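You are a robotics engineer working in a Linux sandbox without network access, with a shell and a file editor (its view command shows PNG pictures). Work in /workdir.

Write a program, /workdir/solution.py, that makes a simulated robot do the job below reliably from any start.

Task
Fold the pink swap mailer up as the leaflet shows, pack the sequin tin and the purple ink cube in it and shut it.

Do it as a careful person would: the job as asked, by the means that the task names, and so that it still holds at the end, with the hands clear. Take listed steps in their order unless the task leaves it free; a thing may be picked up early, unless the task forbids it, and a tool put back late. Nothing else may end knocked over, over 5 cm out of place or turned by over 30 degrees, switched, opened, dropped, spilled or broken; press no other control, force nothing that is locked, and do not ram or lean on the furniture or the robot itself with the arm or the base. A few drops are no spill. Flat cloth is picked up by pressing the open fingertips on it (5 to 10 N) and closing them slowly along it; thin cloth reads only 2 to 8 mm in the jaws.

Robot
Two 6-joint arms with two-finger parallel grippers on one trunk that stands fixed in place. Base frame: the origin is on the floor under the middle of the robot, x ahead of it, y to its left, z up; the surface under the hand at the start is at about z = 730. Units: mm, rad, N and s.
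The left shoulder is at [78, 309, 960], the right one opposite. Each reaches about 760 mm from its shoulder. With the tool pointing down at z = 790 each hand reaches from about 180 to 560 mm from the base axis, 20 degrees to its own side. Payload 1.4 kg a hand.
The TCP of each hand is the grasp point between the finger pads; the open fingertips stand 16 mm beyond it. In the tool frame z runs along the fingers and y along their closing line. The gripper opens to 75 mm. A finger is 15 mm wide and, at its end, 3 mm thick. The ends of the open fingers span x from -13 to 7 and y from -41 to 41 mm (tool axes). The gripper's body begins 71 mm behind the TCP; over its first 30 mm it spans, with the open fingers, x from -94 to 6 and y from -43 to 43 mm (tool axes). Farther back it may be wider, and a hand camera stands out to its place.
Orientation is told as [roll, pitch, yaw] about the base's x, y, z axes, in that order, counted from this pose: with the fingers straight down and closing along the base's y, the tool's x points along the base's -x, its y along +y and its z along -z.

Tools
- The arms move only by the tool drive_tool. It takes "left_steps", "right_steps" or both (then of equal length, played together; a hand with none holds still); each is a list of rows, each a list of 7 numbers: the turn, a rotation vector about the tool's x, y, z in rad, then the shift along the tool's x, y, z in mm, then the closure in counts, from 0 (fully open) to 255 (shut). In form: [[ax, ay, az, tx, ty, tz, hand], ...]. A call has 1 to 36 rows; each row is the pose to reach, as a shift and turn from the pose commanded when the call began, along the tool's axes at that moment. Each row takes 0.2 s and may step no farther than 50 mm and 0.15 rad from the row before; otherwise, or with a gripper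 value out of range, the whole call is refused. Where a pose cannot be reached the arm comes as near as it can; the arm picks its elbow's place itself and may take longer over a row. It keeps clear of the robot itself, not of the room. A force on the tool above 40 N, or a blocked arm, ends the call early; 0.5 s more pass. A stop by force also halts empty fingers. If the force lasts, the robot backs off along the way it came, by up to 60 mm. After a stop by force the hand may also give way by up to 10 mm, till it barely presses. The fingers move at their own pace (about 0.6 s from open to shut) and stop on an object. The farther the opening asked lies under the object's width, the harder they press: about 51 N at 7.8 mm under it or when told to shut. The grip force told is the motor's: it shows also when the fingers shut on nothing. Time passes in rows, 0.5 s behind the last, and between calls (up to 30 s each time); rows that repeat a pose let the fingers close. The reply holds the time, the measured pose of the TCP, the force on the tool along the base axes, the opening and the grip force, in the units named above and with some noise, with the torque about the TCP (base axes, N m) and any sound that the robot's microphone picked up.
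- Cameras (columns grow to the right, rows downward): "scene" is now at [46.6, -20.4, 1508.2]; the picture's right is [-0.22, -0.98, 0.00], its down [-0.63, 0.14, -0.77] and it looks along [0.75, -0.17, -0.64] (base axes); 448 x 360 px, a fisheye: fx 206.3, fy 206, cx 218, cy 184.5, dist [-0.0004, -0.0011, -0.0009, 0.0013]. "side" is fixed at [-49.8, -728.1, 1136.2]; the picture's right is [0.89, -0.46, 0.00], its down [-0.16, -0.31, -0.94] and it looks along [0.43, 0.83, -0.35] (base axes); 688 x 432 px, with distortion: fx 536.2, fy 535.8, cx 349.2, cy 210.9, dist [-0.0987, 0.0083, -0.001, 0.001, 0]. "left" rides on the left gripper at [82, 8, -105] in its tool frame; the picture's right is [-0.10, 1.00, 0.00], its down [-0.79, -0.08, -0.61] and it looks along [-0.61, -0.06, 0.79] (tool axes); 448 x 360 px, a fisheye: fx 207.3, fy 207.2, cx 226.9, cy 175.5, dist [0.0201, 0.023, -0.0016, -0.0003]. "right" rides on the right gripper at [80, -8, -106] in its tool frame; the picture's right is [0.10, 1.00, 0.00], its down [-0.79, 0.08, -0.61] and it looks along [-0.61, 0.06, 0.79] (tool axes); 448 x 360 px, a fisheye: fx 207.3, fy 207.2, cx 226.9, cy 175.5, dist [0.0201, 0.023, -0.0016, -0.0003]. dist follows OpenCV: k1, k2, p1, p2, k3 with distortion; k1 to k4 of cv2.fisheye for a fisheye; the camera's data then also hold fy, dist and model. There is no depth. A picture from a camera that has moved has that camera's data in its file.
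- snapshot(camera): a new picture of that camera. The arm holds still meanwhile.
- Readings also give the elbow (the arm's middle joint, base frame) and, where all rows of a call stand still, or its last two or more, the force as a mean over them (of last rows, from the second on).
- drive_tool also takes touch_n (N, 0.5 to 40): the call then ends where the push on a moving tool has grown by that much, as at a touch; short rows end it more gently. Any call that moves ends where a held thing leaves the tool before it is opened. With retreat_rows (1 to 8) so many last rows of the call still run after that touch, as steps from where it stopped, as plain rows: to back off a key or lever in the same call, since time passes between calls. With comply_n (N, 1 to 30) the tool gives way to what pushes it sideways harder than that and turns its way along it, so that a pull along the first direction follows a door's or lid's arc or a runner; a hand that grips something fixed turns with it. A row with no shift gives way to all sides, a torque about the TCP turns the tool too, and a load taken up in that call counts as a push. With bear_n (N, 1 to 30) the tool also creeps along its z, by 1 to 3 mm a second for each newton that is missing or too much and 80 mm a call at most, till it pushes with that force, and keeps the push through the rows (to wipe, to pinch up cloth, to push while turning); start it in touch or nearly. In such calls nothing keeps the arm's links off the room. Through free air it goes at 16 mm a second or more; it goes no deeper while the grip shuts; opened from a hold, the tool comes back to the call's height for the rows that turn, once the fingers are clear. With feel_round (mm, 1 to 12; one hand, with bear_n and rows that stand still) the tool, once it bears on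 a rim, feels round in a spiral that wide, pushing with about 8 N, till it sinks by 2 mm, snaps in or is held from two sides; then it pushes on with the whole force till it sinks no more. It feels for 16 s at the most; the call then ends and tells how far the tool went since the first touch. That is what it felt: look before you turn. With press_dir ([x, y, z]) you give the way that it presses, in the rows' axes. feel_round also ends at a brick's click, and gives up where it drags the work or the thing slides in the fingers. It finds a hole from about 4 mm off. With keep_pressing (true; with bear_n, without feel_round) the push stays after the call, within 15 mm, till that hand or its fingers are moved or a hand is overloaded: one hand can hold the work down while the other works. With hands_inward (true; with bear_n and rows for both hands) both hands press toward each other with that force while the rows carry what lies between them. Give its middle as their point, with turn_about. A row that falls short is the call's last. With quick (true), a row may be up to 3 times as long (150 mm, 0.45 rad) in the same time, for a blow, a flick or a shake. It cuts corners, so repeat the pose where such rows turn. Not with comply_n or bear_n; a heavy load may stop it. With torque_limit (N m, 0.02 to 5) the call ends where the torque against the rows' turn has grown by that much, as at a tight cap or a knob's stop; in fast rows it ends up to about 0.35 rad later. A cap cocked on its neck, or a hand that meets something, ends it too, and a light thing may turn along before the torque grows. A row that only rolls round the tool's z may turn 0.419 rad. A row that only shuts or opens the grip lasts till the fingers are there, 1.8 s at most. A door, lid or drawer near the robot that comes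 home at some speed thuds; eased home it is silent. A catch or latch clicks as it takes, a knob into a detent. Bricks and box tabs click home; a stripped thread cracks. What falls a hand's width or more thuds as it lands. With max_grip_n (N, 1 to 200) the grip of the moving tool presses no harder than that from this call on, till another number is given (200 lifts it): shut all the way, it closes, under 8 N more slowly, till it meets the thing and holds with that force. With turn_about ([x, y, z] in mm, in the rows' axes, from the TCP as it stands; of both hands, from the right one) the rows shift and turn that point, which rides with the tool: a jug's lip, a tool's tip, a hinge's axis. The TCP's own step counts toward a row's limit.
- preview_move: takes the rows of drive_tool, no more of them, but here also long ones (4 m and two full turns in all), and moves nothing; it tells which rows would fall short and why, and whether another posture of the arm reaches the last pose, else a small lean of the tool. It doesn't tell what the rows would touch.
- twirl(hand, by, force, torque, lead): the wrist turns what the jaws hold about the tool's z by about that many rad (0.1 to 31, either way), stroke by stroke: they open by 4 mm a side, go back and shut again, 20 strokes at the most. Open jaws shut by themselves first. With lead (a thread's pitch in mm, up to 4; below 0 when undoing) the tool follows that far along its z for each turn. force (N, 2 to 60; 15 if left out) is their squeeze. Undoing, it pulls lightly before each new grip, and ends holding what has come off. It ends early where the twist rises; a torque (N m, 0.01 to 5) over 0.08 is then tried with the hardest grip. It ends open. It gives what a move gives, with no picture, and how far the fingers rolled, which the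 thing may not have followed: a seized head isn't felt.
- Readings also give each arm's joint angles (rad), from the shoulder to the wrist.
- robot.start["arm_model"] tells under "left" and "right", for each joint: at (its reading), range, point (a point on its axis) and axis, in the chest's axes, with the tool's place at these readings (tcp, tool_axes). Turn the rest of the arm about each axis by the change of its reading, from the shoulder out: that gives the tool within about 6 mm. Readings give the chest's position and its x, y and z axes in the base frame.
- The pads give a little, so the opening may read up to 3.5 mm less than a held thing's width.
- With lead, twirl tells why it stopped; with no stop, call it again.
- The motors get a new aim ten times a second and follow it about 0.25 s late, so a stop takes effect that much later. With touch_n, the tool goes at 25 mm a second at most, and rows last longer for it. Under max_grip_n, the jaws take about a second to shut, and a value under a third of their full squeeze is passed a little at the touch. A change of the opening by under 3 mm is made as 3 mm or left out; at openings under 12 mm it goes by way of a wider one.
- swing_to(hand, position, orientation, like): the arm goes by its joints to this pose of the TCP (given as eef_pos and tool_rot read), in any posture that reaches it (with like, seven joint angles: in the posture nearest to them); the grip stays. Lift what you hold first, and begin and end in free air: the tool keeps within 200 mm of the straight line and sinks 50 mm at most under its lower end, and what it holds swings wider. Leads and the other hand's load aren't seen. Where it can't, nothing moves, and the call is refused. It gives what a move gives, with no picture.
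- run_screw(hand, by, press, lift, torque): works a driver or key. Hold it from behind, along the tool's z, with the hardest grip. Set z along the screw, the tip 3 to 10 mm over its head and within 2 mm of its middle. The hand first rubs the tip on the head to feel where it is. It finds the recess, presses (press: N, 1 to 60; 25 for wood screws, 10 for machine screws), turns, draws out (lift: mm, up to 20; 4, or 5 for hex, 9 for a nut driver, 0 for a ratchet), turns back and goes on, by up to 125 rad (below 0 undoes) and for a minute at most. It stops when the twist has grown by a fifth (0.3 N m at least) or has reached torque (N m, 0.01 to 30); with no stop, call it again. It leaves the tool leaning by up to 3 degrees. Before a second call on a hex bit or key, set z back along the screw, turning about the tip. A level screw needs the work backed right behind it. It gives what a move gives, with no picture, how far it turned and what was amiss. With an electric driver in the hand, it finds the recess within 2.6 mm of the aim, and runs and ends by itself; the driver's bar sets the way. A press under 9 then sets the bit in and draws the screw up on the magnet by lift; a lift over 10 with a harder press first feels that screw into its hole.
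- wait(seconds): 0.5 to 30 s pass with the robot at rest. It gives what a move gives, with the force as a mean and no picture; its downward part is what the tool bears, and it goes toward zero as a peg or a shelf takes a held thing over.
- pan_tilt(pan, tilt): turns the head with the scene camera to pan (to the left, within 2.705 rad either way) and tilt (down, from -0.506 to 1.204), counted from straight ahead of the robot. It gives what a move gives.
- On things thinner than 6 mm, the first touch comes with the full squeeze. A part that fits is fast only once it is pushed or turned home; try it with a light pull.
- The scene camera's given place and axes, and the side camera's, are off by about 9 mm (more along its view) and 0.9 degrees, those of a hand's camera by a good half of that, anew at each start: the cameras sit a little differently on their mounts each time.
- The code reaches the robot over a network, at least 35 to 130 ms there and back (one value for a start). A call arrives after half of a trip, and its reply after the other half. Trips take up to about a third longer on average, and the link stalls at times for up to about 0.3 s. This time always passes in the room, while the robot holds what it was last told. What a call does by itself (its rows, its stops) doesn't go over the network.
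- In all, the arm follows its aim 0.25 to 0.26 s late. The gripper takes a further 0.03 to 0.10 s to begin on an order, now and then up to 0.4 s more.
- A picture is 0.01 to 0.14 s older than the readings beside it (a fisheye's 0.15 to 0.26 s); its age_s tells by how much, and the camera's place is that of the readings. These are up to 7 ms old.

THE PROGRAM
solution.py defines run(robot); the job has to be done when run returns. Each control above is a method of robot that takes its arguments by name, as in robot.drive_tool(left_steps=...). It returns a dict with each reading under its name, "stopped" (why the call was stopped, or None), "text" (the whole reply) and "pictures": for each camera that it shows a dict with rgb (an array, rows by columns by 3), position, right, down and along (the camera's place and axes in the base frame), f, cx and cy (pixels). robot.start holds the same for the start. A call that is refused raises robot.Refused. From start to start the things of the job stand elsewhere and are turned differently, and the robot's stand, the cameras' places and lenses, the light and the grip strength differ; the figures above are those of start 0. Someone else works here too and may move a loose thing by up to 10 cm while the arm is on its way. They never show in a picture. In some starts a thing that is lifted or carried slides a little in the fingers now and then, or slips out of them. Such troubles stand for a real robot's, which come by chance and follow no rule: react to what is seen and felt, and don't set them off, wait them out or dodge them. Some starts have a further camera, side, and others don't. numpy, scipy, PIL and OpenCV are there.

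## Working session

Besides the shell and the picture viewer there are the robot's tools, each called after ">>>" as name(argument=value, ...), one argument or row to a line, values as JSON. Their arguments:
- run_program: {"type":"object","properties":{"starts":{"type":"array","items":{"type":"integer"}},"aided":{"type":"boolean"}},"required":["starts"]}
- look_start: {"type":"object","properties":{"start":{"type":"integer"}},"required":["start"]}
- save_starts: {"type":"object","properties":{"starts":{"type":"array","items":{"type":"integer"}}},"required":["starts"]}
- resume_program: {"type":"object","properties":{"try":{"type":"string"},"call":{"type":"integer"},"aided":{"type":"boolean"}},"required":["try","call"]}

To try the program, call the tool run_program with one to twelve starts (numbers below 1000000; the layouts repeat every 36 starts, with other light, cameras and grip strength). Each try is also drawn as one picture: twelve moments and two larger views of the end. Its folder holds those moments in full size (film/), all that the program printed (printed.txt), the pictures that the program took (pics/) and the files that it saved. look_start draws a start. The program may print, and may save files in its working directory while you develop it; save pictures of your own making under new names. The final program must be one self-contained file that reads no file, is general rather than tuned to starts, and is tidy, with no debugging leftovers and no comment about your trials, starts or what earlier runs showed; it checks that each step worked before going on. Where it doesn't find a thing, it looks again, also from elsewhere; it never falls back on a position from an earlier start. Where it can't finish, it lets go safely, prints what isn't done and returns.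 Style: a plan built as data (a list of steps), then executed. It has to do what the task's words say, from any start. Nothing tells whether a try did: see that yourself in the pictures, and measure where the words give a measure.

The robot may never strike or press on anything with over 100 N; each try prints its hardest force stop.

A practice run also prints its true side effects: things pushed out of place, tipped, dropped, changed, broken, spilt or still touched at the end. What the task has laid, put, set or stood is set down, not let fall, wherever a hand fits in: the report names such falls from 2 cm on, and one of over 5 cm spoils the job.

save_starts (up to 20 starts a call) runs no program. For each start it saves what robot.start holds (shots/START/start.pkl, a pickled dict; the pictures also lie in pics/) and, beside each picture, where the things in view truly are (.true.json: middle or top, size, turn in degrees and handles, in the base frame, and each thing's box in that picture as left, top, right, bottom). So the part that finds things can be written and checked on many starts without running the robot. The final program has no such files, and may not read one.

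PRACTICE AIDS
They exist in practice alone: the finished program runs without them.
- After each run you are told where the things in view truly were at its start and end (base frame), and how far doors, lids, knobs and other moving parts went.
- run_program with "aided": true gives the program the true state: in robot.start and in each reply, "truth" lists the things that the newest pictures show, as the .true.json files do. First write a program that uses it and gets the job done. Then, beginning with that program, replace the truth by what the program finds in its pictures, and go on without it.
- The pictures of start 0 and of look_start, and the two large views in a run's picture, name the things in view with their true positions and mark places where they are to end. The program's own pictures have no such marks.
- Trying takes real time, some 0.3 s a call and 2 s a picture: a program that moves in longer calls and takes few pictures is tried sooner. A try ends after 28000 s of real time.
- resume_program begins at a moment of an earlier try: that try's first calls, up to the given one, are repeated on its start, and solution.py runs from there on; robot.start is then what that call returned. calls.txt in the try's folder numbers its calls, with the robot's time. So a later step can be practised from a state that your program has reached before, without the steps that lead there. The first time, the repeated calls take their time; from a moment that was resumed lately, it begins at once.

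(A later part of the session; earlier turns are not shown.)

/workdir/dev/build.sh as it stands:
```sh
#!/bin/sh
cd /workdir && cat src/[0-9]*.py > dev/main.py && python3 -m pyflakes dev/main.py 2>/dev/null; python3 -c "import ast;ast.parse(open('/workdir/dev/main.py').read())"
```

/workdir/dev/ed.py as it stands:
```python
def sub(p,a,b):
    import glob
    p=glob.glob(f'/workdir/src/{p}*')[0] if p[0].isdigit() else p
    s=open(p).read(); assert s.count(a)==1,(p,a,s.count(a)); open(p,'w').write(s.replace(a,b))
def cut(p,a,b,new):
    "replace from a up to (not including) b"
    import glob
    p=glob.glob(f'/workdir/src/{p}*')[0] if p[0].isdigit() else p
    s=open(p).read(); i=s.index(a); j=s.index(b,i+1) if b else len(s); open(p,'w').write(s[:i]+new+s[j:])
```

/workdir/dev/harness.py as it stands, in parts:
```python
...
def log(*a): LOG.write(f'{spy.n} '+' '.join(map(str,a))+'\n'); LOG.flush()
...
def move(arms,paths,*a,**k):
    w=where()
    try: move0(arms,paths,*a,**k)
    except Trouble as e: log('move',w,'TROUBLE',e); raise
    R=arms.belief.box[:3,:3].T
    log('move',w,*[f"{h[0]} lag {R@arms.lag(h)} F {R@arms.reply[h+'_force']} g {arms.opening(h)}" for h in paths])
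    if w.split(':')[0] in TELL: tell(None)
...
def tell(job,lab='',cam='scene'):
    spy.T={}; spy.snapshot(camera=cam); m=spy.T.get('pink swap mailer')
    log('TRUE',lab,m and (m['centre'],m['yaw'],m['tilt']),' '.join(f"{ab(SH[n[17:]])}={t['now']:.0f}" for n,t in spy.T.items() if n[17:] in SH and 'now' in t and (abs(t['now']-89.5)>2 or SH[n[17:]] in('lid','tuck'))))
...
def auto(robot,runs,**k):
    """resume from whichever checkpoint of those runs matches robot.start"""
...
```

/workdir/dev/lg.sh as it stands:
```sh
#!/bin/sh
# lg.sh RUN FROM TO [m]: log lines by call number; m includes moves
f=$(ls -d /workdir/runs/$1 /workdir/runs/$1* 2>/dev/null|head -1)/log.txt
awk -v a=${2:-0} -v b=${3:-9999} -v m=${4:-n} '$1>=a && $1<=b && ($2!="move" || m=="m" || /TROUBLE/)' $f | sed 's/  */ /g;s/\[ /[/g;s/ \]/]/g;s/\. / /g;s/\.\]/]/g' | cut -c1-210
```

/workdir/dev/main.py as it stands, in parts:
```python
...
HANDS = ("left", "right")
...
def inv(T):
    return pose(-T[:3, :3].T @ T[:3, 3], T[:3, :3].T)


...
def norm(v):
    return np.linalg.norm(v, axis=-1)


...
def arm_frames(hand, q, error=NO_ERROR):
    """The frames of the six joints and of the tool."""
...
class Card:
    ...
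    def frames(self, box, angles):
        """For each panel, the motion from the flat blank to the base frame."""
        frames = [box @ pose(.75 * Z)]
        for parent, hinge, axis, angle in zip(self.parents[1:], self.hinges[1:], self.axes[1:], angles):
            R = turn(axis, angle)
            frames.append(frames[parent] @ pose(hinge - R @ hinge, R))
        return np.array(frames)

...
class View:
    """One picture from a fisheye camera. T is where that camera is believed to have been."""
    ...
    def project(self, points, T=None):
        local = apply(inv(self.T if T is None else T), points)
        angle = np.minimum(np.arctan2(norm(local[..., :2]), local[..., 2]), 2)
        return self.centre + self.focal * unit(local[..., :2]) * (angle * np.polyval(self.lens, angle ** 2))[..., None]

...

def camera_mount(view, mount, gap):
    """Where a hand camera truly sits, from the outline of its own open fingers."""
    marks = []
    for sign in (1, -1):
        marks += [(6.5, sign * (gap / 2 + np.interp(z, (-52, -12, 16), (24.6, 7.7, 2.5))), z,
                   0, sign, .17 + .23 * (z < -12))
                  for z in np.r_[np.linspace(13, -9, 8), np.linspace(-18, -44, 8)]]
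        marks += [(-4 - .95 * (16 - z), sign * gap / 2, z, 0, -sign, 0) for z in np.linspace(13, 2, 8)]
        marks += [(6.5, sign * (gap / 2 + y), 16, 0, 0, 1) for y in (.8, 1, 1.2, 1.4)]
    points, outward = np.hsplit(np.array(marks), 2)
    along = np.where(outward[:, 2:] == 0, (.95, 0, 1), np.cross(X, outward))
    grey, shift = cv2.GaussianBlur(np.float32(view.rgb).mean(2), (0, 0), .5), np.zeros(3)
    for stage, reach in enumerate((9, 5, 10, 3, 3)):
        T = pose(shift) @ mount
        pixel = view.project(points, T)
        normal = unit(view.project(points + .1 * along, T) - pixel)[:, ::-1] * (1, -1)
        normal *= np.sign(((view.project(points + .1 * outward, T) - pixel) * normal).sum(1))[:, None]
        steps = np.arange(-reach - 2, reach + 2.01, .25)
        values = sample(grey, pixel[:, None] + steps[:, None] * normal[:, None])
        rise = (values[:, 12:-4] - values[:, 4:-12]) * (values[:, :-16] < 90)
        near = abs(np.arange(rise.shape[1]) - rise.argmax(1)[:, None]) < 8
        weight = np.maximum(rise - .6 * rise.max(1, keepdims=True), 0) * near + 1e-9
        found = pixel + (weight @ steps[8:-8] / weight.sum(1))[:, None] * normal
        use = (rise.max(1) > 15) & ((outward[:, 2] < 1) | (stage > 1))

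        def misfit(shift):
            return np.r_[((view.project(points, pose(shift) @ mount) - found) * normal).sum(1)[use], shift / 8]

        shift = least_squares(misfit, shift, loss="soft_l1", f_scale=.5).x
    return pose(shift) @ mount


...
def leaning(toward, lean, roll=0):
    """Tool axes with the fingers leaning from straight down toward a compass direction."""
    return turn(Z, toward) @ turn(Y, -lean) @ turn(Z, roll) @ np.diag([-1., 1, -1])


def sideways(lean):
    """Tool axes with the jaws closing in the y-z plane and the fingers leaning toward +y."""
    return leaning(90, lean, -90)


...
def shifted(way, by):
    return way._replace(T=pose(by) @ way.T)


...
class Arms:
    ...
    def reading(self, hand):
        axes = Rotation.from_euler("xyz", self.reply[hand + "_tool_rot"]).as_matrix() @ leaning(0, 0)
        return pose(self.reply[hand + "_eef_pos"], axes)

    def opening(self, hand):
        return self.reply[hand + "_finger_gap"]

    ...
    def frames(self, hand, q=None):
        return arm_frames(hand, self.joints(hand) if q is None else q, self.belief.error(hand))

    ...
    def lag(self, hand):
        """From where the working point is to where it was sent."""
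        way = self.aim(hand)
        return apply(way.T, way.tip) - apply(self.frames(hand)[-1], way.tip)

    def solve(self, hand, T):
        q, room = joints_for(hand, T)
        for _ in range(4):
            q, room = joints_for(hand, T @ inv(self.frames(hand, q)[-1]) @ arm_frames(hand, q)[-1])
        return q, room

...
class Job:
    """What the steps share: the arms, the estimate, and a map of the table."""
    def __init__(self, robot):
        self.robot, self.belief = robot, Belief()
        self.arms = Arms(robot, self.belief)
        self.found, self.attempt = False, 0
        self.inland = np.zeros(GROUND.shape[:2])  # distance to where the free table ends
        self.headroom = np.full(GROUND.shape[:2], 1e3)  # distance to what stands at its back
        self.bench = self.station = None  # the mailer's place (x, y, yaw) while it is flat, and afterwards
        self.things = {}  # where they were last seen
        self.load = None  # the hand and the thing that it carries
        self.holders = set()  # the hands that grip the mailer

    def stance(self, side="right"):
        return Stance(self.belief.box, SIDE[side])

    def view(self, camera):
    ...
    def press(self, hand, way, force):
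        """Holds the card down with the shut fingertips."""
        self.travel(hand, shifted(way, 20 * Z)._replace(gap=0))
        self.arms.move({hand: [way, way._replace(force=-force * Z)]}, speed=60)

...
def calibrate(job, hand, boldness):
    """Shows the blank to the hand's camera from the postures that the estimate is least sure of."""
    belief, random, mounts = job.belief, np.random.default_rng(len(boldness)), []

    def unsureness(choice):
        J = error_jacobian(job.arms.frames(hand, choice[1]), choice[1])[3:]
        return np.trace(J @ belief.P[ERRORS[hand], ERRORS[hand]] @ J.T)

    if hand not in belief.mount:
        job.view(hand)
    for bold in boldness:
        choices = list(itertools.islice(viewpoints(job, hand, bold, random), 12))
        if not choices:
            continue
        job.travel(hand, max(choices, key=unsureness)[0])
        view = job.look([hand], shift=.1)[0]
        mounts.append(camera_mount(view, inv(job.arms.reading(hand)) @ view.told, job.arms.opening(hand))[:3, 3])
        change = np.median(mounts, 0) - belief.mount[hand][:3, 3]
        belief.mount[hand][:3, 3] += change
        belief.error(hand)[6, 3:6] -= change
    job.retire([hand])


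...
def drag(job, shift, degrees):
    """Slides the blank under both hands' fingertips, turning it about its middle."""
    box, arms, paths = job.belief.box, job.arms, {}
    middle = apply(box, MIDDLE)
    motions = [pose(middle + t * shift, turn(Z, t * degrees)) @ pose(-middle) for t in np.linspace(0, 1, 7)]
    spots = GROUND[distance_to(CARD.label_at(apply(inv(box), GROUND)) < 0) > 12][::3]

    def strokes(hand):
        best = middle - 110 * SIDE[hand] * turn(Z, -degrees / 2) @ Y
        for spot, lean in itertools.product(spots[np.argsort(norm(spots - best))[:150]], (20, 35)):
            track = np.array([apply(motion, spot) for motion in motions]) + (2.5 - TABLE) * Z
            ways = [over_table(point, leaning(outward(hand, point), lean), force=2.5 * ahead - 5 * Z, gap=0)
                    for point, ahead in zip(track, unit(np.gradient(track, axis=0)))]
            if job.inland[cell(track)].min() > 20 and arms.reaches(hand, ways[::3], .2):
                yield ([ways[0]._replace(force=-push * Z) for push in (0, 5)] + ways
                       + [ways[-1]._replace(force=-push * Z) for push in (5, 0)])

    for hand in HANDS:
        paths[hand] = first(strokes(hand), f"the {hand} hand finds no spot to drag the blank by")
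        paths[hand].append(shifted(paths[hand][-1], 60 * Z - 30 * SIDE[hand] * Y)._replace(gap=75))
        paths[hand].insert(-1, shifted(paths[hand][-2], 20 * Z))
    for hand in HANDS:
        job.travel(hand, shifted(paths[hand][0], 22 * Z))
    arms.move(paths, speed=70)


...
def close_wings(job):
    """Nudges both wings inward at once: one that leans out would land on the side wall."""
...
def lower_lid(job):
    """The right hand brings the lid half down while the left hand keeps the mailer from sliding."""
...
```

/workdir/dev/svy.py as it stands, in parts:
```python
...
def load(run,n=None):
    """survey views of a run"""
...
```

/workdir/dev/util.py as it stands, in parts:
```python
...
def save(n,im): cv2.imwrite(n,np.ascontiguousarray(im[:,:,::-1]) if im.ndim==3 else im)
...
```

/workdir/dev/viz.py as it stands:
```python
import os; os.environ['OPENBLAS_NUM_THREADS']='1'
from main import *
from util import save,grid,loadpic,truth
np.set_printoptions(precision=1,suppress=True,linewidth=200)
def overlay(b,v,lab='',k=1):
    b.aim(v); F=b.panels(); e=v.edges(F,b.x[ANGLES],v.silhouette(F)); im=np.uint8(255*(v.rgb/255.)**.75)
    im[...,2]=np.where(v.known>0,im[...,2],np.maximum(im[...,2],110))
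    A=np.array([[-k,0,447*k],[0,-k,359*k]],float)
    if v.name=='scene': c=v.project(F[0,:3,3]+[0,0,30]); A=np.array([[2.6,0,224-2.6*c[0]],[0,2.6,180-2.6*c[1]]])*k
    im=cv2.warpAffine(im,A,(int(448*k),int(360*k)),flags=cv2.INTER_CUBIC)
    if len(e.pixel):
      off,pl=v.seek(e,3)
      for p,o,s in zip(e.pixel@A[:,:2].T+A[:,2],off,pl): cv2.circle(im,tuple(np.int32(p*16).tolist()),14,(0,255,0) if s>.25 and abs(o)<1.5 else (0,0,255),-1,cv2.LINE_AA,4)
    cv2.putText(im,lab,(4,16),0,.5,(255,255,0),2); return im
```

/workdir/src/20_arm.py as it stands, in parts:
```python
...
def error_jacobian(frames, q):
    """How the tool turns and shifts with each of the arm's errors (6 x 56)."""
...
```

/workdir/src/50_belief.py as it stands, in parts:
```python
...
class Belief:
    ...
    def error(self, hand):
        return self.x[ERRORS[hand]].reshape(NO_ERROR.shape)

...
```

View /tmp/a.jpg

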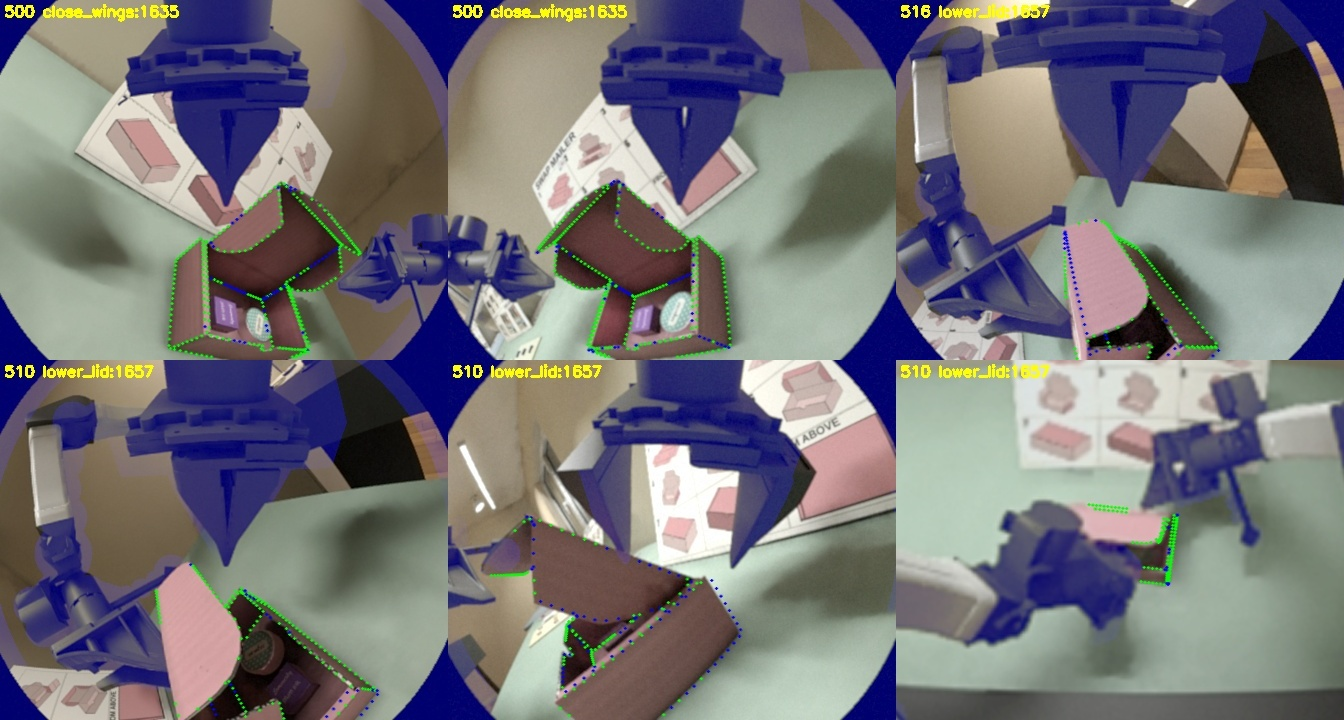

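```bash
cd /workdir; cat src/50_belief.py; sed -n '/^def arm_frames/,/^def joints_for/p' src/20_arm.py; cat > /tmp/m.py <<'EOF'
import sys,pickle,glob; sys.path.insert(0,'/workdir/dev')
import harness
from viz import *
for r in sorted(glob.glob('runs/089*')):
    n=[l.split()[0] for l in open(r+'/log.txt') if 'STEP 9' in l][0]
    job=pickle.load(open(f'{r}/ck_{n}.pkl','rb'))[0]; b=job.belief; o=[]
    for h,w in (('left',job.stance()((0,240,0),sideways(-7))),('right',job.stance()((0,62,0),leaning(70,38)))):
        q=job.arms.solve(h,w.T)[0]; F=job.arms.frames(h,q); J=error_jacobian(F,q)
        o.append(f"{h[0]} mount {b.mount[h][:3,3]} e6 {b.error(h)[6,3:6]}")
    print(r[9:],*o)
EOF
python3 /tmp/m.py
```

```text
# ---------------------------------------------------------------- the running estimate

PLACE, TILT, ANGLES = slice(0, 3), slice(3, 6), slice(6, 22)
ERRORS = {"left": slice(22, 78), "right": slice(78, 134), "scene": slice(134, 140)}
SLOT = {name: ANGLES.start + k for k, name in enumerate(CREASES)}
SHAKE = np.array([.0008] * 3 + [.8] * 3)  # of a camera, from one picture to the next


class Belief:
    """A Kalman filter over the mailer's place (x, y, yaw), lift and tilt, its creases, and the robot's errors."""

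    def __init__(self):
        spread = np.r_[np.ones(ANGLES.stop), error_spread(), error_spread(), [.016] * 3, [10] * 3]
        self.x, self.P = np.zeros(len(spread)), np.diag(spread ** 2)
        self.mount = {}
        self.settled = dict.fromkeys(CREASES, 0.)  # creases that lie flat or are locked

    def __getitem__(self, crease):
        return self.x[SLOT[crease]]

    @property
    def box(self):
        return on_table(*self.x[PLACE])

    def spread(self, crease):
        return np.sqrt(self.P[SLOT[crease], SLOT[crease]])

    def error(self, hand):
        return self.x[ERRORS[hand]].reshape(NO_ERROR.shape)

    def panels(self, x=None):
        x = self.x if x is None else x
        lift, *tilt = x[TILT]
        return CARD.frames(on_table(*x[PLACE]) @ pose(lift * Z, spin(np.radians([*tilt, 0]))), x[ANGLES])

    def point(self, panel, flat):
        return apply(self.panels()[CARD.names.index(panel)], flat)

    def doubt(self, slots, spread, value=None):
        """Forgets what was known about these numbers, but for a value and its spread."""
        slots = np.atleast_1d(np.arange(len(self.x))[slots])
        self.P[slots], self.P[:, slots] = 0, 0
        self.P[slots, slots] = np.square(spread)
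        if value is not None:
            self.x[slots] = value

    def expect(self, spread=8, **angles):
        for crease, value in angles.items():
            self.settled.pop(crease, None)
            self.doubt(SLOT[crease], spread, value)

    def loosen(self, by):
        """The free creases may have turned by up to that much. Returns their ranges."""
        free = {crease: self[crease] for crease in CREASES if by and crease not in self.settled}
        self.expect(by / 3, **free)
        return {crease: (angle - by, angle + by) for crease, angle in free.items()}

    def allow(self, shift, held):
        """The mailer may have moved by about this many mm since the last look."""
        self.P[PLACE, PLACE] += np.diag(np.square([shift, shift, shift / 2]))
        self.P[ANGLES, ANGLES] += np.eye(len(CREASES)) * min(shift, 4) ** 2
        self.doubt(TILT, [3, 3, 2] if held else [.3, .15, .15], 0)
        for crease, value in self.settled.items():
            self.doubt(SLOT[crease], 2 if held or value else .5, value)

    def aim(self, view):
        """Sets the view's camera pose. Returns its pivot and how it turns and shifts with the errors."""
        if view.name == "scene":
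            error = self.x[ERRORS["scene"]]
            view.T = pose(view.told[:3, 3] + error[3:], spin(error[:3]) @ view.told[:3, :3])
            return view.T[:3, 3], np.eye(6)
        frames = arm_frames(view.name, view.q, self.error(view.name))
        view.T = frames[-1] @ self.mount[view.name]
        return frames[-1][:3, 3], error_jacobian(frames, view.q)

    def likeness(self, views, x=None):
        x = self.x if x is None else x
        frames = self.panels(x)
        return sum(view.likeness(frames, x[ANGLES]) for view in views)

    def scan(self, views, slot, values):
        """Tries the values for one number and keeps the one that fits the pictures best."""
        scores = []
        for value in values:
            x = self.x.copy()
            x[slot] = value
            scores.append(self.likeness(views, x) - .03 * abs(value - self.x[slot]))
        self.x[slot] = values[int(np.argmax(scores))]

    def measure(self, view, shake, reach):
        """The edges' offsets in one picture, how they change with the state and the shake, and the share found."""
        pivot, by_error = self.aim(view)
        view.T = pose(pivot + shake[3:], spin(shake[:3])) @ pose(-pivot) @ view.T
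        frames = self.panels()
        edges = view.edges(frames, self.x[ANGLES], view.silhouette(frames))
        if len(edges.pixel) < 5:
            return None
        slope = view.slopes(edges.point, edges.normal)
        axes = np.einsum("kab,kb->ka", frames[:, :3, :3], CARD.axes)
        hinges = np.einsum("kab,kb->ka", frames[:, :3, :3], CARD.hinges) + frames[:, :3, 3]
        moment = np.cross(edges.point[:, None] - hinges, slope[:, None]) * np.pi / 180
        by_shake = -np.c_[np.cross(edges.point - pivot, slope), slope]
        J = np.zeros((len(slope), len(self.x)))
        J[:, PLACE] = np.c_[slope[:, :2], moment[:, 0, 2]]
        J[:, TILT] = np.c_[slope[:, 2], moment[:, 0] @ frames[0, :3, :2]]
        J[:, ANGLES] = ((moment * axes).sum(2) * CARD.moves_with[edges.panel])[:, 1:]
        J[:, ERRORS[view.name]] = by_shake @ by_error
        reach = np.clip(2.5 * np.sqrt(((J @ self.P) * J).sum(1)) + 2, 2.5, reach)
        offset, plain = view.seek(edges, reach)
        weight = np.where(plain > .25, plain, 0) * np.where(edges.outer, 1, np.minimum(3 / reach, 1) ** 2)
        weight /= 1.5 + (slope ** 2).sum(1)
        return J, by_shake, offset, weight, reach, ((plain > .25) & (abs(offset) < 1.5))[edges.outer]

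    def fit(self, views, prior, reaches=(30, 24, 18, 12, 8, 5, 3, 2.5)):
        """Pulls the estimate onto the card's edges. Returns the share of its outline found, and the new covariance."""
        size = len(self.x)
        knowledge = np.diag(np.r_[np.zeros(size), np.tile(SHAKE ** -2, len(views))])
        knowledge[:size, :size] = np.linalg.inv(self.P)
        change, normal, found = np.r_[self.x - prior, np.zeros(6 * len(views))], knowledge, []
        for reach in reaches:
            rows = []
            for k, view in enumerate(views):
                own = slice(size + 6 * k, size + 6 * k + 6)
                seen = self.measure(view, change[own], reach)
                if seen:
                    J = np.zeros((len(seen[0]), len(change)))
                    J[:, :size], J[:, own] = seen[:2]
                    rows.append((J, *seen[2:]))
            if not rows:
                break
            J, offset, weight, reach, found = (np.concatenate(column) for column in zip(*rows))
            step = np.zeros(len(change))
            for slack in (1, 3, 5):
                trust = weight / (1 + ((offset - J @ step) / np.maximum(reach / slack, .7)) ** 2)
                normal = knowledge + J.T @ (trust[:, None] * J)
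                step = np.linalg.solve(normal, J.T @ (trust * offset) - knowledge @ change)
            change += step
            self.x = prior + change[:size]
        for view in views:
            self.aim(view)
        return np.sum(found) / max(len(found), 30), np.linalg.inv(normal)[:size, :size]

    def search(self, view, turned):
        """Finds the mailer anywhere in the head camera's picture, in its believed shape, turned by so much at most."""
        self.aim(view)
        ground = view.project(GROUND)
        seen, best = np.pad(sample(view.pink * view.known, ground), 60), None
        x, (row, column) = self.x.copy(), cell((400, 0))
        around = ground[row - 60:row + 61, column - 60:column + 61]
        for yaw in wrap(self.x[2] + np.arange(-turned, turned, 5)):
            x[PLACE] = *GROUND[row, column, :2], yaw
            shape = np.float32(sample(view.silhouette(self.panels(x)), around)) / 255
            pattern = shape - .6 * cv2.GaussianBlur(shape, (0, 0), 5)
            _, score, _, (j, i) = cv2.minMaxLoc(cv2.matchTemplate(seen, pattern, cv2.TM_CCORR))
            best = max(best or (score,), (score, *GROUND[i, j, :2], yaw))
        self.doubt(PLACE, [12, 12, 5], best[1:])

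    def update(self, views, unsure):
        """Takes in pictures. unsure gives, for some creases, the range in which they have to be sought."""
        prior = self.x.copy()
        share, P = self.fit(views, prior)
        for crease, (low, high) in unsure.items():
            self.scan(views, SLOT[crease], np.r_[self[crease], np.arange(low, high + 1, 3.)])
            prior[SLOT[crease]] = self[crease]
            share, P = self.fit(views, prior, (12, 8, 5, 3, 2.5))
        return share, P


def arm_frames(hand, q, error=NO_ERROR):
    """The frames of the six joints and of the tool."""
    q = np.append(q, 0)
    bend = q - MID_POSTURE
    angles = q + error[:, 6] * bend + error[:, 7] * bend ** 2 / 2
    T, frames = pose(SHOULDER[hand]), []
    for link, axis, angle, e in zip(LINKS, AXES, angles, error):
        T = T @ pose(link + e[3:6], spin(e[:3]) @ spin(axis * angle))
        frames.append(T)
    return frames


def joints_for(hand, T):
start234 l mount [  76.    10.3 -106.6] e6 [-1.4 -1.  -3.1] r mount [ 68.7  -5.5 -96.5] e6 [-0.4 -0.2 -5.4]
start29 l mount [  79.1    3.4 -103.9] e6 [-1.4  0.2 -1.3] r mount [  83.5   -9.2 -102.6] e6 [-2.2  1.1 -2.7]
start30 l mount [  76.3   11.4 -102.9] e6 [-1.6 -0.3 -3.3] r mount [  79.1   -4.6 -101.7] e6 [-2.1  0.2 -2.4]
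start31 l mount [  78.2    7.5 -103.3] e6 [-1.7  0.1 -1.7] r mount [  80.9   -9.2 -101.9] e6 [-1.7  0.7 -2.5]
start32 l mount [  78.2   12.1 -106.9] e6 [-7.4  1.7  5.6] r mount [  80.4  -11.5 -109.6] e6 [-1.4  1.   0.7]
start33 l mount [  74.2    4.8 -101. ] e6 [-2.1  0.3 -4. ] r mount [  77.3   -3.4 -103.8] e6 [-1.2  0.3 -1.4]
start35 l mount [  84.    10.6 -102. ] e6 [-1.9 -0.9 -2.6] r mount [  81.1  -10.1 -111.2] e6 [-2.2  0.5 -1. ]
start38 l mount [  84.7    9.7 -112.4] e6 [-2.3 -0.2 -0.7] r mount [  74.4   -5.8 -102. ] e6 [-1.6 -0.1 -2.8]
start40 l mount [ 71.3   8.2 -91.2] e6 [-0.9  0.8 -5.7] r mount [  81.9   -6.9 -101.5] e6 [-2.6  0.4 -3.1]
start43 l mount [  83.7    9.1 -106.8] e6 [-1.9  0.4 -1.9] r mount [  72.6   -3.4 -103.8] e6 [-1.7  0.7  0.4]
start44 l mount [  84.6    5.7 -108.9] e6 [-2.1  0.6 -1.6] r mount [  76.    -3.8 -105.9] e6 [-1.7 -0.1 -2. ]
start532 l mount [  82.6   11.5 -109.5] e6 [-1.7 -0.  -2.6] r mount [  84.3   -0.7 -108.5] e6 [-1.9 -0.2 -1.3]
```

```bash
cd /workdir; cat > dev/mnt.py <<'EOF'
import sys,pickle,glob; sys.path.insert(0,'/workdir/dev')
import harness
from viz import *
def views(r,h):
    for l in open(r+'/log.txt'):
        p=l.split()
        if p[1]=='look' and p[2].startswith('calibrate') and p[3]==h[0]:
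            name,q,data,known=pickle.load(open(f'{r}/ov/{int(p[0]):04d}.pkl','rb'))[1][0]
            v=View(name,data,q); yield v,inv(arm_frames(h,q)[-1])@v.told
if __name__=='__main__':
    ims=[]
    for v,m in views('runs/'+sys.argv[1],sys.argv[2]):
        M=camera_mount(v,m,74.9); print(m[:3,3],M[:3,3])
        im=cv2.resize(v.rgb,None,fx=2,fy=2,interpolation=cv2.INTER_CUBIC)
        for s in (1,-1):
            P=[(6.5,s*(37.45+np.interp(z,(-52,-12,16),(24.6,7.7,2.5))),z) for z in np.linspace(16,-44,16)]+[(-4-.95*(16-z),s*37.45,z) for z in np.linspace(16,2,6)]
            for p in v.project(np.array(P),M): cv2.circle(im,tuple(np.int32((p*2+.5)*16).tolist()),16,(255,0,0),-1,cv2.LINE_AA,4)
        ims.append(im[280:560,160:760])
    save('/tmp/a.jpg',np.vstack([np.hstack(ims[k:k+2]) for k in (3,5,7)]))
EOF
python3 dev/mnt.py 089_start32 left
```

```text
[  79.1    8.1 -107.5] [ 72.   14.1 -96.4]
[  79.2    8.1 -107.5] [ 72.   14.4 -96.5]
[  78.9    7.9 -108. ] [ 71.9  14.2 -96.5]
[  79.     8.1 -107.7] [ 71.9  14.  -96.6]
[  78.9    8.4 -107.7] [ 71.9  14.3 -96.6]
[  79.     7.8 -107.4] [ 72.4  14.  -97.3]
[  79.     7.9 -107.4] [  84.    10.2 -116.5]
[  79.1    8.1 -107.3] [  94.8    6.7 -134.3]
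[  78.9    8.  -107.6] [ 72.1  14.2 -97. ]
```

View /tmp/a.jpg

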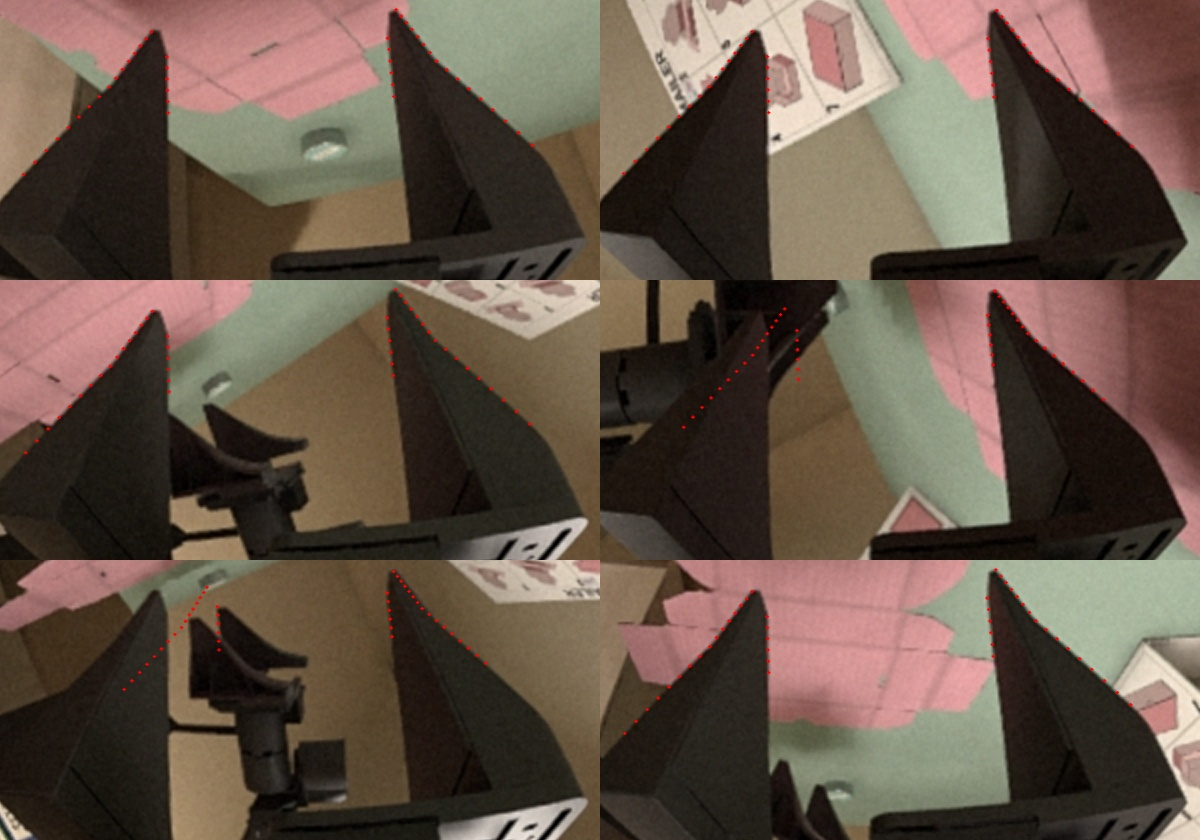

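```bash
cd /workdir; cat > /tmp/m2.py <<'EOF'
import sys; sys.path.insert(0,'/workdir/dev')
from mnt import *
import main,inspect,copy
src=inspect.getsource(main.camera_mount)
def variant(R):
    d=dict(vars(main)); exec(src.replace('(9, 5, 10, 3, 3)',str(R)).replace('stage > 1',f'stage > {len(R)-4}'),d); return d['camera_mount']
V={R:variant(R) for R in [(9,5,10,3,3),(18,9,5,10,3,3),(24,14,8,5,10,3,3)]}
rng=np.random.default_rng(0); bad={}; off=[]; dev=[]
for r in sorted(glob.glob('runs/08[39]*')):
  for h in HANDS:
    vs=list(views(r,h)); ref=np.median([camera_mount(v,m,74.9)[:3,3] for v,m in vs],0); m=vs[0][1]
    off.append(m[:3,:3].T@(ref-m[:3,3]))
    for n in (1,2,5,9):
        v=copy.copy(vs[0][0]); v.rgb=np.mean([x.rgb for x,_ in vs[:n]],0)
        for k in range(4):
            m0=m.copy()
            if k: m0[:3,3]=ref+m[:3,:3]@(rng.normal(size=3)*(5,5,10))
            for R,f in V.items():
                e=norm(f(v,m0,74.9)[:3,3]-ref); bad.setdefault((R,n,k>0),[]).append(e)
print('told-true (cam axes) sd',np.std(off,0),'max',abs(np.array(off)).max(0))
for k,e in sorted(bad.items()): e=np.array(e); print(k,'bad',(e>2).sum(),'/',len(e),'med %.2f'%np.median(e),'max good %.2f'%e[e<2].max())
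EOF
time python3 /tmp/m2.py
```

```text
told-true (cam axes) sd [3.  3.2 6.2] max [ 7.   7.6 17.9]
((9, 5, 10, 3, 3), 1, False) bad 0 / 48 med 0.18 max good 0.44
((9, 5, 10, 3, 3), 1, True) bad 1 / 144 med 0.19 max good 0.48
((9, 5, 10, 3, 3), 2, False) bad 0 / 48 med 0.20 max good 0.40
((9, 5, 10, 3, 3), 2, True) bad 7 / 144 med 0.21 max good 1.67
((9, 5, 10, 3, 3), 5, False) bad 0 / 48 med 0.19 max good 0.41
((9, 5, 10, 3, 3), 5, True) bad 2 / 144 med 0.20 max good 0.46
((9, 5, 10, 3, 3), 9, False) bad 0 / 48 med 0.16 max good 0.39
((9, 5, 10, 3, 3), 9, True) bad 0 / 144 med 0.16 max good 0.40
((18, 9, 5, 10, 3, 3), 1, False) bad 0 / 48 med 0.18 max good 0.43
((18, 9, 5, 10, 3, 3), 1, True) bad 0 / 144 med 0.18 max good 0.48
((18, 9, 5, 10, 3, 3), 2, False) bad 0 / 48 med 0.19 max good 0.40
((18, 9, 5, 10, 3, 3), 2, True) bad 0 / 144 med 0.20 max good 0.44
((18, 9, 5, 10, 3, 3), 5, False) bad 0 / 48 med 0.19 max good 0.41
((18, 9, 5, 10, 3, 3), 5, True) bad 0 / 144 med 0.20 max good 0.46
((18, 9, 5, 10, 3, 3), 9, False) bad 0 / 48 med 0.16 max good 0.39
((18, 9, 5, 10, 3, 3), 9, True) bad 0 / 144 med 0.16 max good 0.40
((24, 14, 8, 5, 10, 3, 3), 1, False) bad 0 / 48 med 0.18 max good 0.43
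((24, 14, 8, 5, 10, 3, 3), 1, True) bad 0 / 144 med 0.18 max good 0.48
((24, 14, 8, 5, 10, 3, 3), 2, False) bad 0 / 48 med 0.20 max good 0.40
((24, 14, 8, 5, 10, 3, 3), 2, True) bad 0 / 144 med 0.20 max good 0.44
((24, 14, 8, 5, 10, 3, 3), 5, False) bad 0 / 48 med 0.19 max good 0.41
((24, 14, 8, 5, 10, 3, 3), 5, True) bad 0 / 144 med 0.20 max good 0.46
((24, 14, 8, 5, 10, 3, 3), 9, False) bad 0 / 48 med 0.16 max good 0.39
((24, 14, 8, 5, 10, 3, 3), 9, True) bad 0 / 144 med 0.16 max good 0.40
real	0m46.548s
user	0m45.951s
sys	0m0.296s
```

```bash
cd /workdir; python3 - <<'EOF'
import sys; sys.path.insert(0,'dev')
from ed import *
sub('40','''def camera_mount(view, mount, gap):
    """Where a hand camera truly sits, from the outline of its own open fingers."""''','''def camera_mount(view, pictures, mount, gap):
    """Where a hand camera truly sits, from the outline of its own open fingers in the mean of its pictures."""''')
sub('40','cv2.GaussianBlur(np.float32(view.rgb).mean(2), (0, 0), .5)','cv2.GaussianBlur(np.float32(pictures).mean((0, 3)), (0, 0), .5)')
sub('40','enumerate((9, 5, 10, 3, 3))','enumerate((18, 9, 5, 10, 3, 3))')
sub('40','(stage > 1)','(stage > 2)')
sub('70','''        self.found, self.attempt = False, 0
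''','''        self.found, self.attempt = False, 0
        self.pictures = {hand: [] for hand in HANDS}  # taken with open jaws
''')
sub('80','''    belief, random, mounts = job.belief, np.random.default_rng(len(boldness)), []
''','''    belief, pictures, random = job.belief, job.pictures[hand], np.random.default_rng([len(boldness), job.attempt])
''')
sub('80','''        mounts.append(camera_mount(view, inv(job.arms.reading(hand)) @ view.told, job.arms.opening(hand))[:3, 3])
        change = np.median(mounts, 0) - belief.mount[hand][:3, 3]
''','''        pictures.append(view.rgb)
        mount = camera_mount(view, pictures, inv(job.arms.reading(hand)) @ view.told, job.arms.opening(hand))
        change = mount[:3, 3] - belief.mount[hand][:3, 3]
''')
sub('70','self.arms.move({hand: [way, way._replace(force=-force * Z)]}, speed=60)','self.arms.move({hand: [way, way._replace(force=-force * Z)]}, speed=22)')
sub('80','''        paths[hand].insert(-1, shifted(paths[hand][-2], 20 * Z))
    for hand in HANDS:
        job.travel(hand, shifted(paths[hand][0], 22 * Z))
''','''        paths[hand].insert(-1, shifted(paths[hand][-2], 20 * Z))
        paths[hand].insert(0, shifted(paths[hand][0], 4 * Z))
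    for hand in HANDS:
        job.travel(hand, shifted(paths[hand][0], 18 * Z))
''')
EOF
sh dev/build.sh; cat > solution.py <<'EOF'
import sys; sys.path.insert(0,'/workdir/dev')
import harness
from harness import *
harness.TELL+=['lower_lid']
t0=Job.travel
def travel(job,h,w): t0(job,h,w); tell(job,'travel '+h); harness.log('lag',job.arms.lag(h),job.arms.reply[h+'_force'])
Job.travel=travel
def run(robot): harness.auto(robot,'089_start532',first=99,extra=lambda job:(close_wings(job),lower_lid(job)))
EOF
```

```text
(no output)
```

>>> resume_program(
  try="089_start532",
  call=493,
  aided=true,
)

```text
start 532: the program ran to its end; ended at 911 s after 24 calls; force stops 2, the hardest at 40 N; side effects: swap box lid is still touched; picture: runs/090_start532/film.png
truly, at the start (base frame, mm): pink swap mailer middle [439.0, 38.0, 731.0], turned 100.0 degrees; sequin tin middle [486.0, -278.0, 739.0], turned -21.0 degrees; pink swap mailer inside top [435.0, 38.0, 732.0], turned 100.0 degrees; purple ink cube middle [502.0, 332.0, 739.0], turned 163.0 degrees; pink swap mailer left lid wing middle [306.0, -76.0, 731.0], turned to 0.0 degrees (shut 90.0, open 0.0); pink swap mailer right back ear middle [349.0, 124.0, 731.0], turned to 0.0 degrees (shut 90.0, open 0.0); pink swap mailer left back ear middle [384.0, -73.0, 731.0], turned to 0.0 degrees (shut 90.0, open 0.0); pink swap mailer right wall top middle [416.0, 168.0, 731.0], turned to -0.0 degrees (shut 90.0, open 0.0); pink swap mailer right inner wall middle [412.0, 193.0, 731.0], turned to -0.0 degrees (shut 90.0, open 0.0); pink swap mailer right outer wall middle [421.0, 142.0, 731.0], turned to -0.0 degrees (shut 90.0, open 0.0); pink swap mailer right lid wing middle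 [275.0, 101.0, 731.0], turned to 0.0 degrees (shut 90.0, open 0.0); pink swap mailer lid middle [292.0, 13.0, 731.0], turned to -0.0 degrees (shut 90.0, open 0.0); pink swap mailer back wall middle [365.0, 25.0, 731.0], turned to -0.0 degrees (shut 90.0, open 0.0); pink swap mailer left outer wall middle [457.0, -65.0, 731.0], turned to -0.0 degrees (shut 90.0, open 0.0); pink swap mailer left wall top middle [461.0, -91.0, 731.0], turned to -0.0 degrees (shut 90.0, open 0.0); pink swap mailer right front ear middle [494.0, 150.0, 731.0], turned to -0.0 degrees (shut 90.0, open 0.0)
truly, at the end (base frame, mm): pink swap mailer middle [426.0, 63.0, 731.0], turned -99.0 degrees; sequin tin middle [411.0, 32.0, 741.0], turned -33.0 degrees; pink swap mailer inside top [430.0, 62.0, 732.0], turned -99.0 degrees; purple ink cube middle [419.0, 89.0, 741.0], turned 175.0 degrees; pink swap mailer tuck flap middle [398.0, 67.0, 856.0], turned to 64.3 degrees (shut 90.0, open 0.0); pink swap mailer right back ear middle [442.0, -19.0, 753.0], turned to 89.4 degrees (shut 90.0, open 0.0); pink swap mailer right lid wing middle [421.0, -7.0, 811.0], turned to 98.5 degrees (shut 90.0, open 0.0); pink swap mailer right wall top middle [414.0, -15.0, 779.0], turned to 88.3 degrees (shut 90.0, open 0.0); pink swap mailer right inner wall middle [414.0, -12.0, 756.0], turned to 90.8 degrees (shut 90.0, open 0.0); pink swap mailer right outer wall middle [414.0, -17.0, 755.0], turned to 89.4 degrees (shut 90.0, open 0.0); pink swap mailer back wall middle [476.0, 55.0, 755.0], turned to 91.5 degrees (shut 90.0, open 0.0); pink swap mailer lid middle [447.0, 60.0, 820.0], turned to 34.1 degrees (shut 90.0, open 0.0); pink swap mailer right front ear middle [385.0, -10.0, 753.0],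 turned to 89.4 degrees (shut 90.0, open 0.0); pink swap mailer front wall middle [376.0, 71.0, 755.0], turned to 90.7 degrees (shut 90.0, open 0.0); pink swap mailer left lid wing middle [443.0, 132.0, 811.0], turned to 97.3 degrees (shut 90.0, open 0.0); pink swap mailer left wall top middle [439.0, 141.0, 779.0], turned to 89.5 degrees (shut 90.0, open 0.0)
truly, parts that move: pink swap mailer left lid wing turns from 90 (shut) to 0 (open) degrees: 0 at the start, 0 to 166.5 on the way, 97.3 at the end; pink swap mailer right back ear turns from 90 (shut) to 0 (open) degrees: 0 at the start, -57.4 to 144.9 on the way, 89.4 at the end; pink swap mailer left back ear turns from 90 (shut) to 0 (open) degrees: 0 at the start, -61.6 to 146.7 on the way, 89.4 at the end; pink swap mailer right wall top turns from 90 (shut) to 0 (open) degrees: -0 at the start, -0 to 103.4 on the way, 88.3 at the end; pink swap mailer right inner wall turns from 90 (shut) to 0 (open) degrees: -0 at the start, -0.1 to 101.7 on the way, 90.8 at the end; pink swap mailer right outer wall turns from 90 (shut) to 0 (open) degrees: -0 at the start, -0 to 90.5 on the way, 89.4 at the end; pink swap mailer right lid wing turns from 90 (shut) to 0 (open) degrees: 0 at the start, 0 to 168.6 on the way, 98.5 at the end; pink swap mailer lid turns from 90 (shut) to 0 (open) degrees: -0 at the start, -33.2 to 50.9 on the way, 34.1 at the end
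resume 089_start532 ck_493.pkl 0.84
```

```bash
cd /workdir; sh dev/lg.sh 090 0 999 m; sed -n '500,512p' runs/089_start532/calls.txt | cut -c1-200
```

```text
495 TRUE travel left ([443.0, 9.0, 731.0], -98.0, 0) T=69 L=3
495 lag [-0.7 -0 1.1] [0.8, -0.6, 0.4]
497 TRUE travel right ([443.0, 9.0, 731.0], -98.0, 0) T=69
497 lag [-1.4 1.3 1.3] [0.8, -0.6, -0.2]
498 move close_wings:1636 l lag [-1.5 0.6 1.8] F [-1.2 1.2 -0.4] g 0.0 r lag [-0.9 1.2 0.1] F [0.3 -0.9 -0.3] g 0.0
499 move close_wings:1637 l lag [-0.1 0.7 1] F [0.3 -0.9 0.6] g 0.0 r lag [-1 -0.2 2.9] F [-0.5 0.3 -0.6] g 0.0
502 look close_wings:1638 lr [0.9] [445 5 -99] d [-0.1 -3.2 -0.2] L=2 T=69 LW=98/98 RW=99/99 
504 TRUE travel left ([445.0, 8.0, 731.0], -99.0, 0) RW=99
504 lag [0.7 -0.2 0.5] [0.3, 0.0, 0.4]
504 TIGHT travel:6 r start 44 min -8 end -8
506 TRUE travel right ([467.0, 61.0, 731.0], -70.0, 0) RW=99 L=0
506 lag [0.4 2.5 0.6] [-3.2, -0.9, 0.9]
507 move lower_lid:1652 l lag [-1.2 7.7 7.5] F [0.6 -1.3 0.7] g 0.0 r lag [0.6 -8.3 -3.1] F [-0.1 1.9 3.8] g 75.0
508 TRUE ([446.0, 64.0, 731.0], -96.0, 0) RW=98 T=66 L=51 B=92 LW=97
510 move lower_lid:1658 r lag [-1.4 1.9 1.7] F [-0.4 0.8 0.6] g 75.0 l lag [1.1 1.9 4] F [-0.9 0.6 0] g 0.0
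511 TRUE ([426.0, 63.0, 731.0], -99.0, 0) RW=98 B=92 L=34 T=64
512 move lower_lid:1659 l lag [0.7 2.9 3.7] F [-0.1 0.2 -1.2] g 0.0
513 TRUE ([426.0, 63.0, 731.0], -99.0, 0) T=64 RW=98 B=92 L=34 LW=97
517 look lower_lid:1660 lrs [0.48, 0.79, 0.86] [426 63 -99] d [-0.4 -0.2 0.2] L=31/34 T=68/64 LW=102/97 RW=104/98 
517 END sim 910 real 48 cpu 6 pics 12
500 881.0 s snapshot
501 887.2 s drive_tool
502 889.9 s drive_tool
503 893.3 s drive_tool
504 903.9 s wait
505 907.7 s drive_tool
506 909.0 s drive_tool
507 910.4 s wait
508 910.4 s snapshot
509 910.5 s snapshot
510 910.7 s snapshot
511 915.2 s drive_tool
512 917.8 s drive_tool
```

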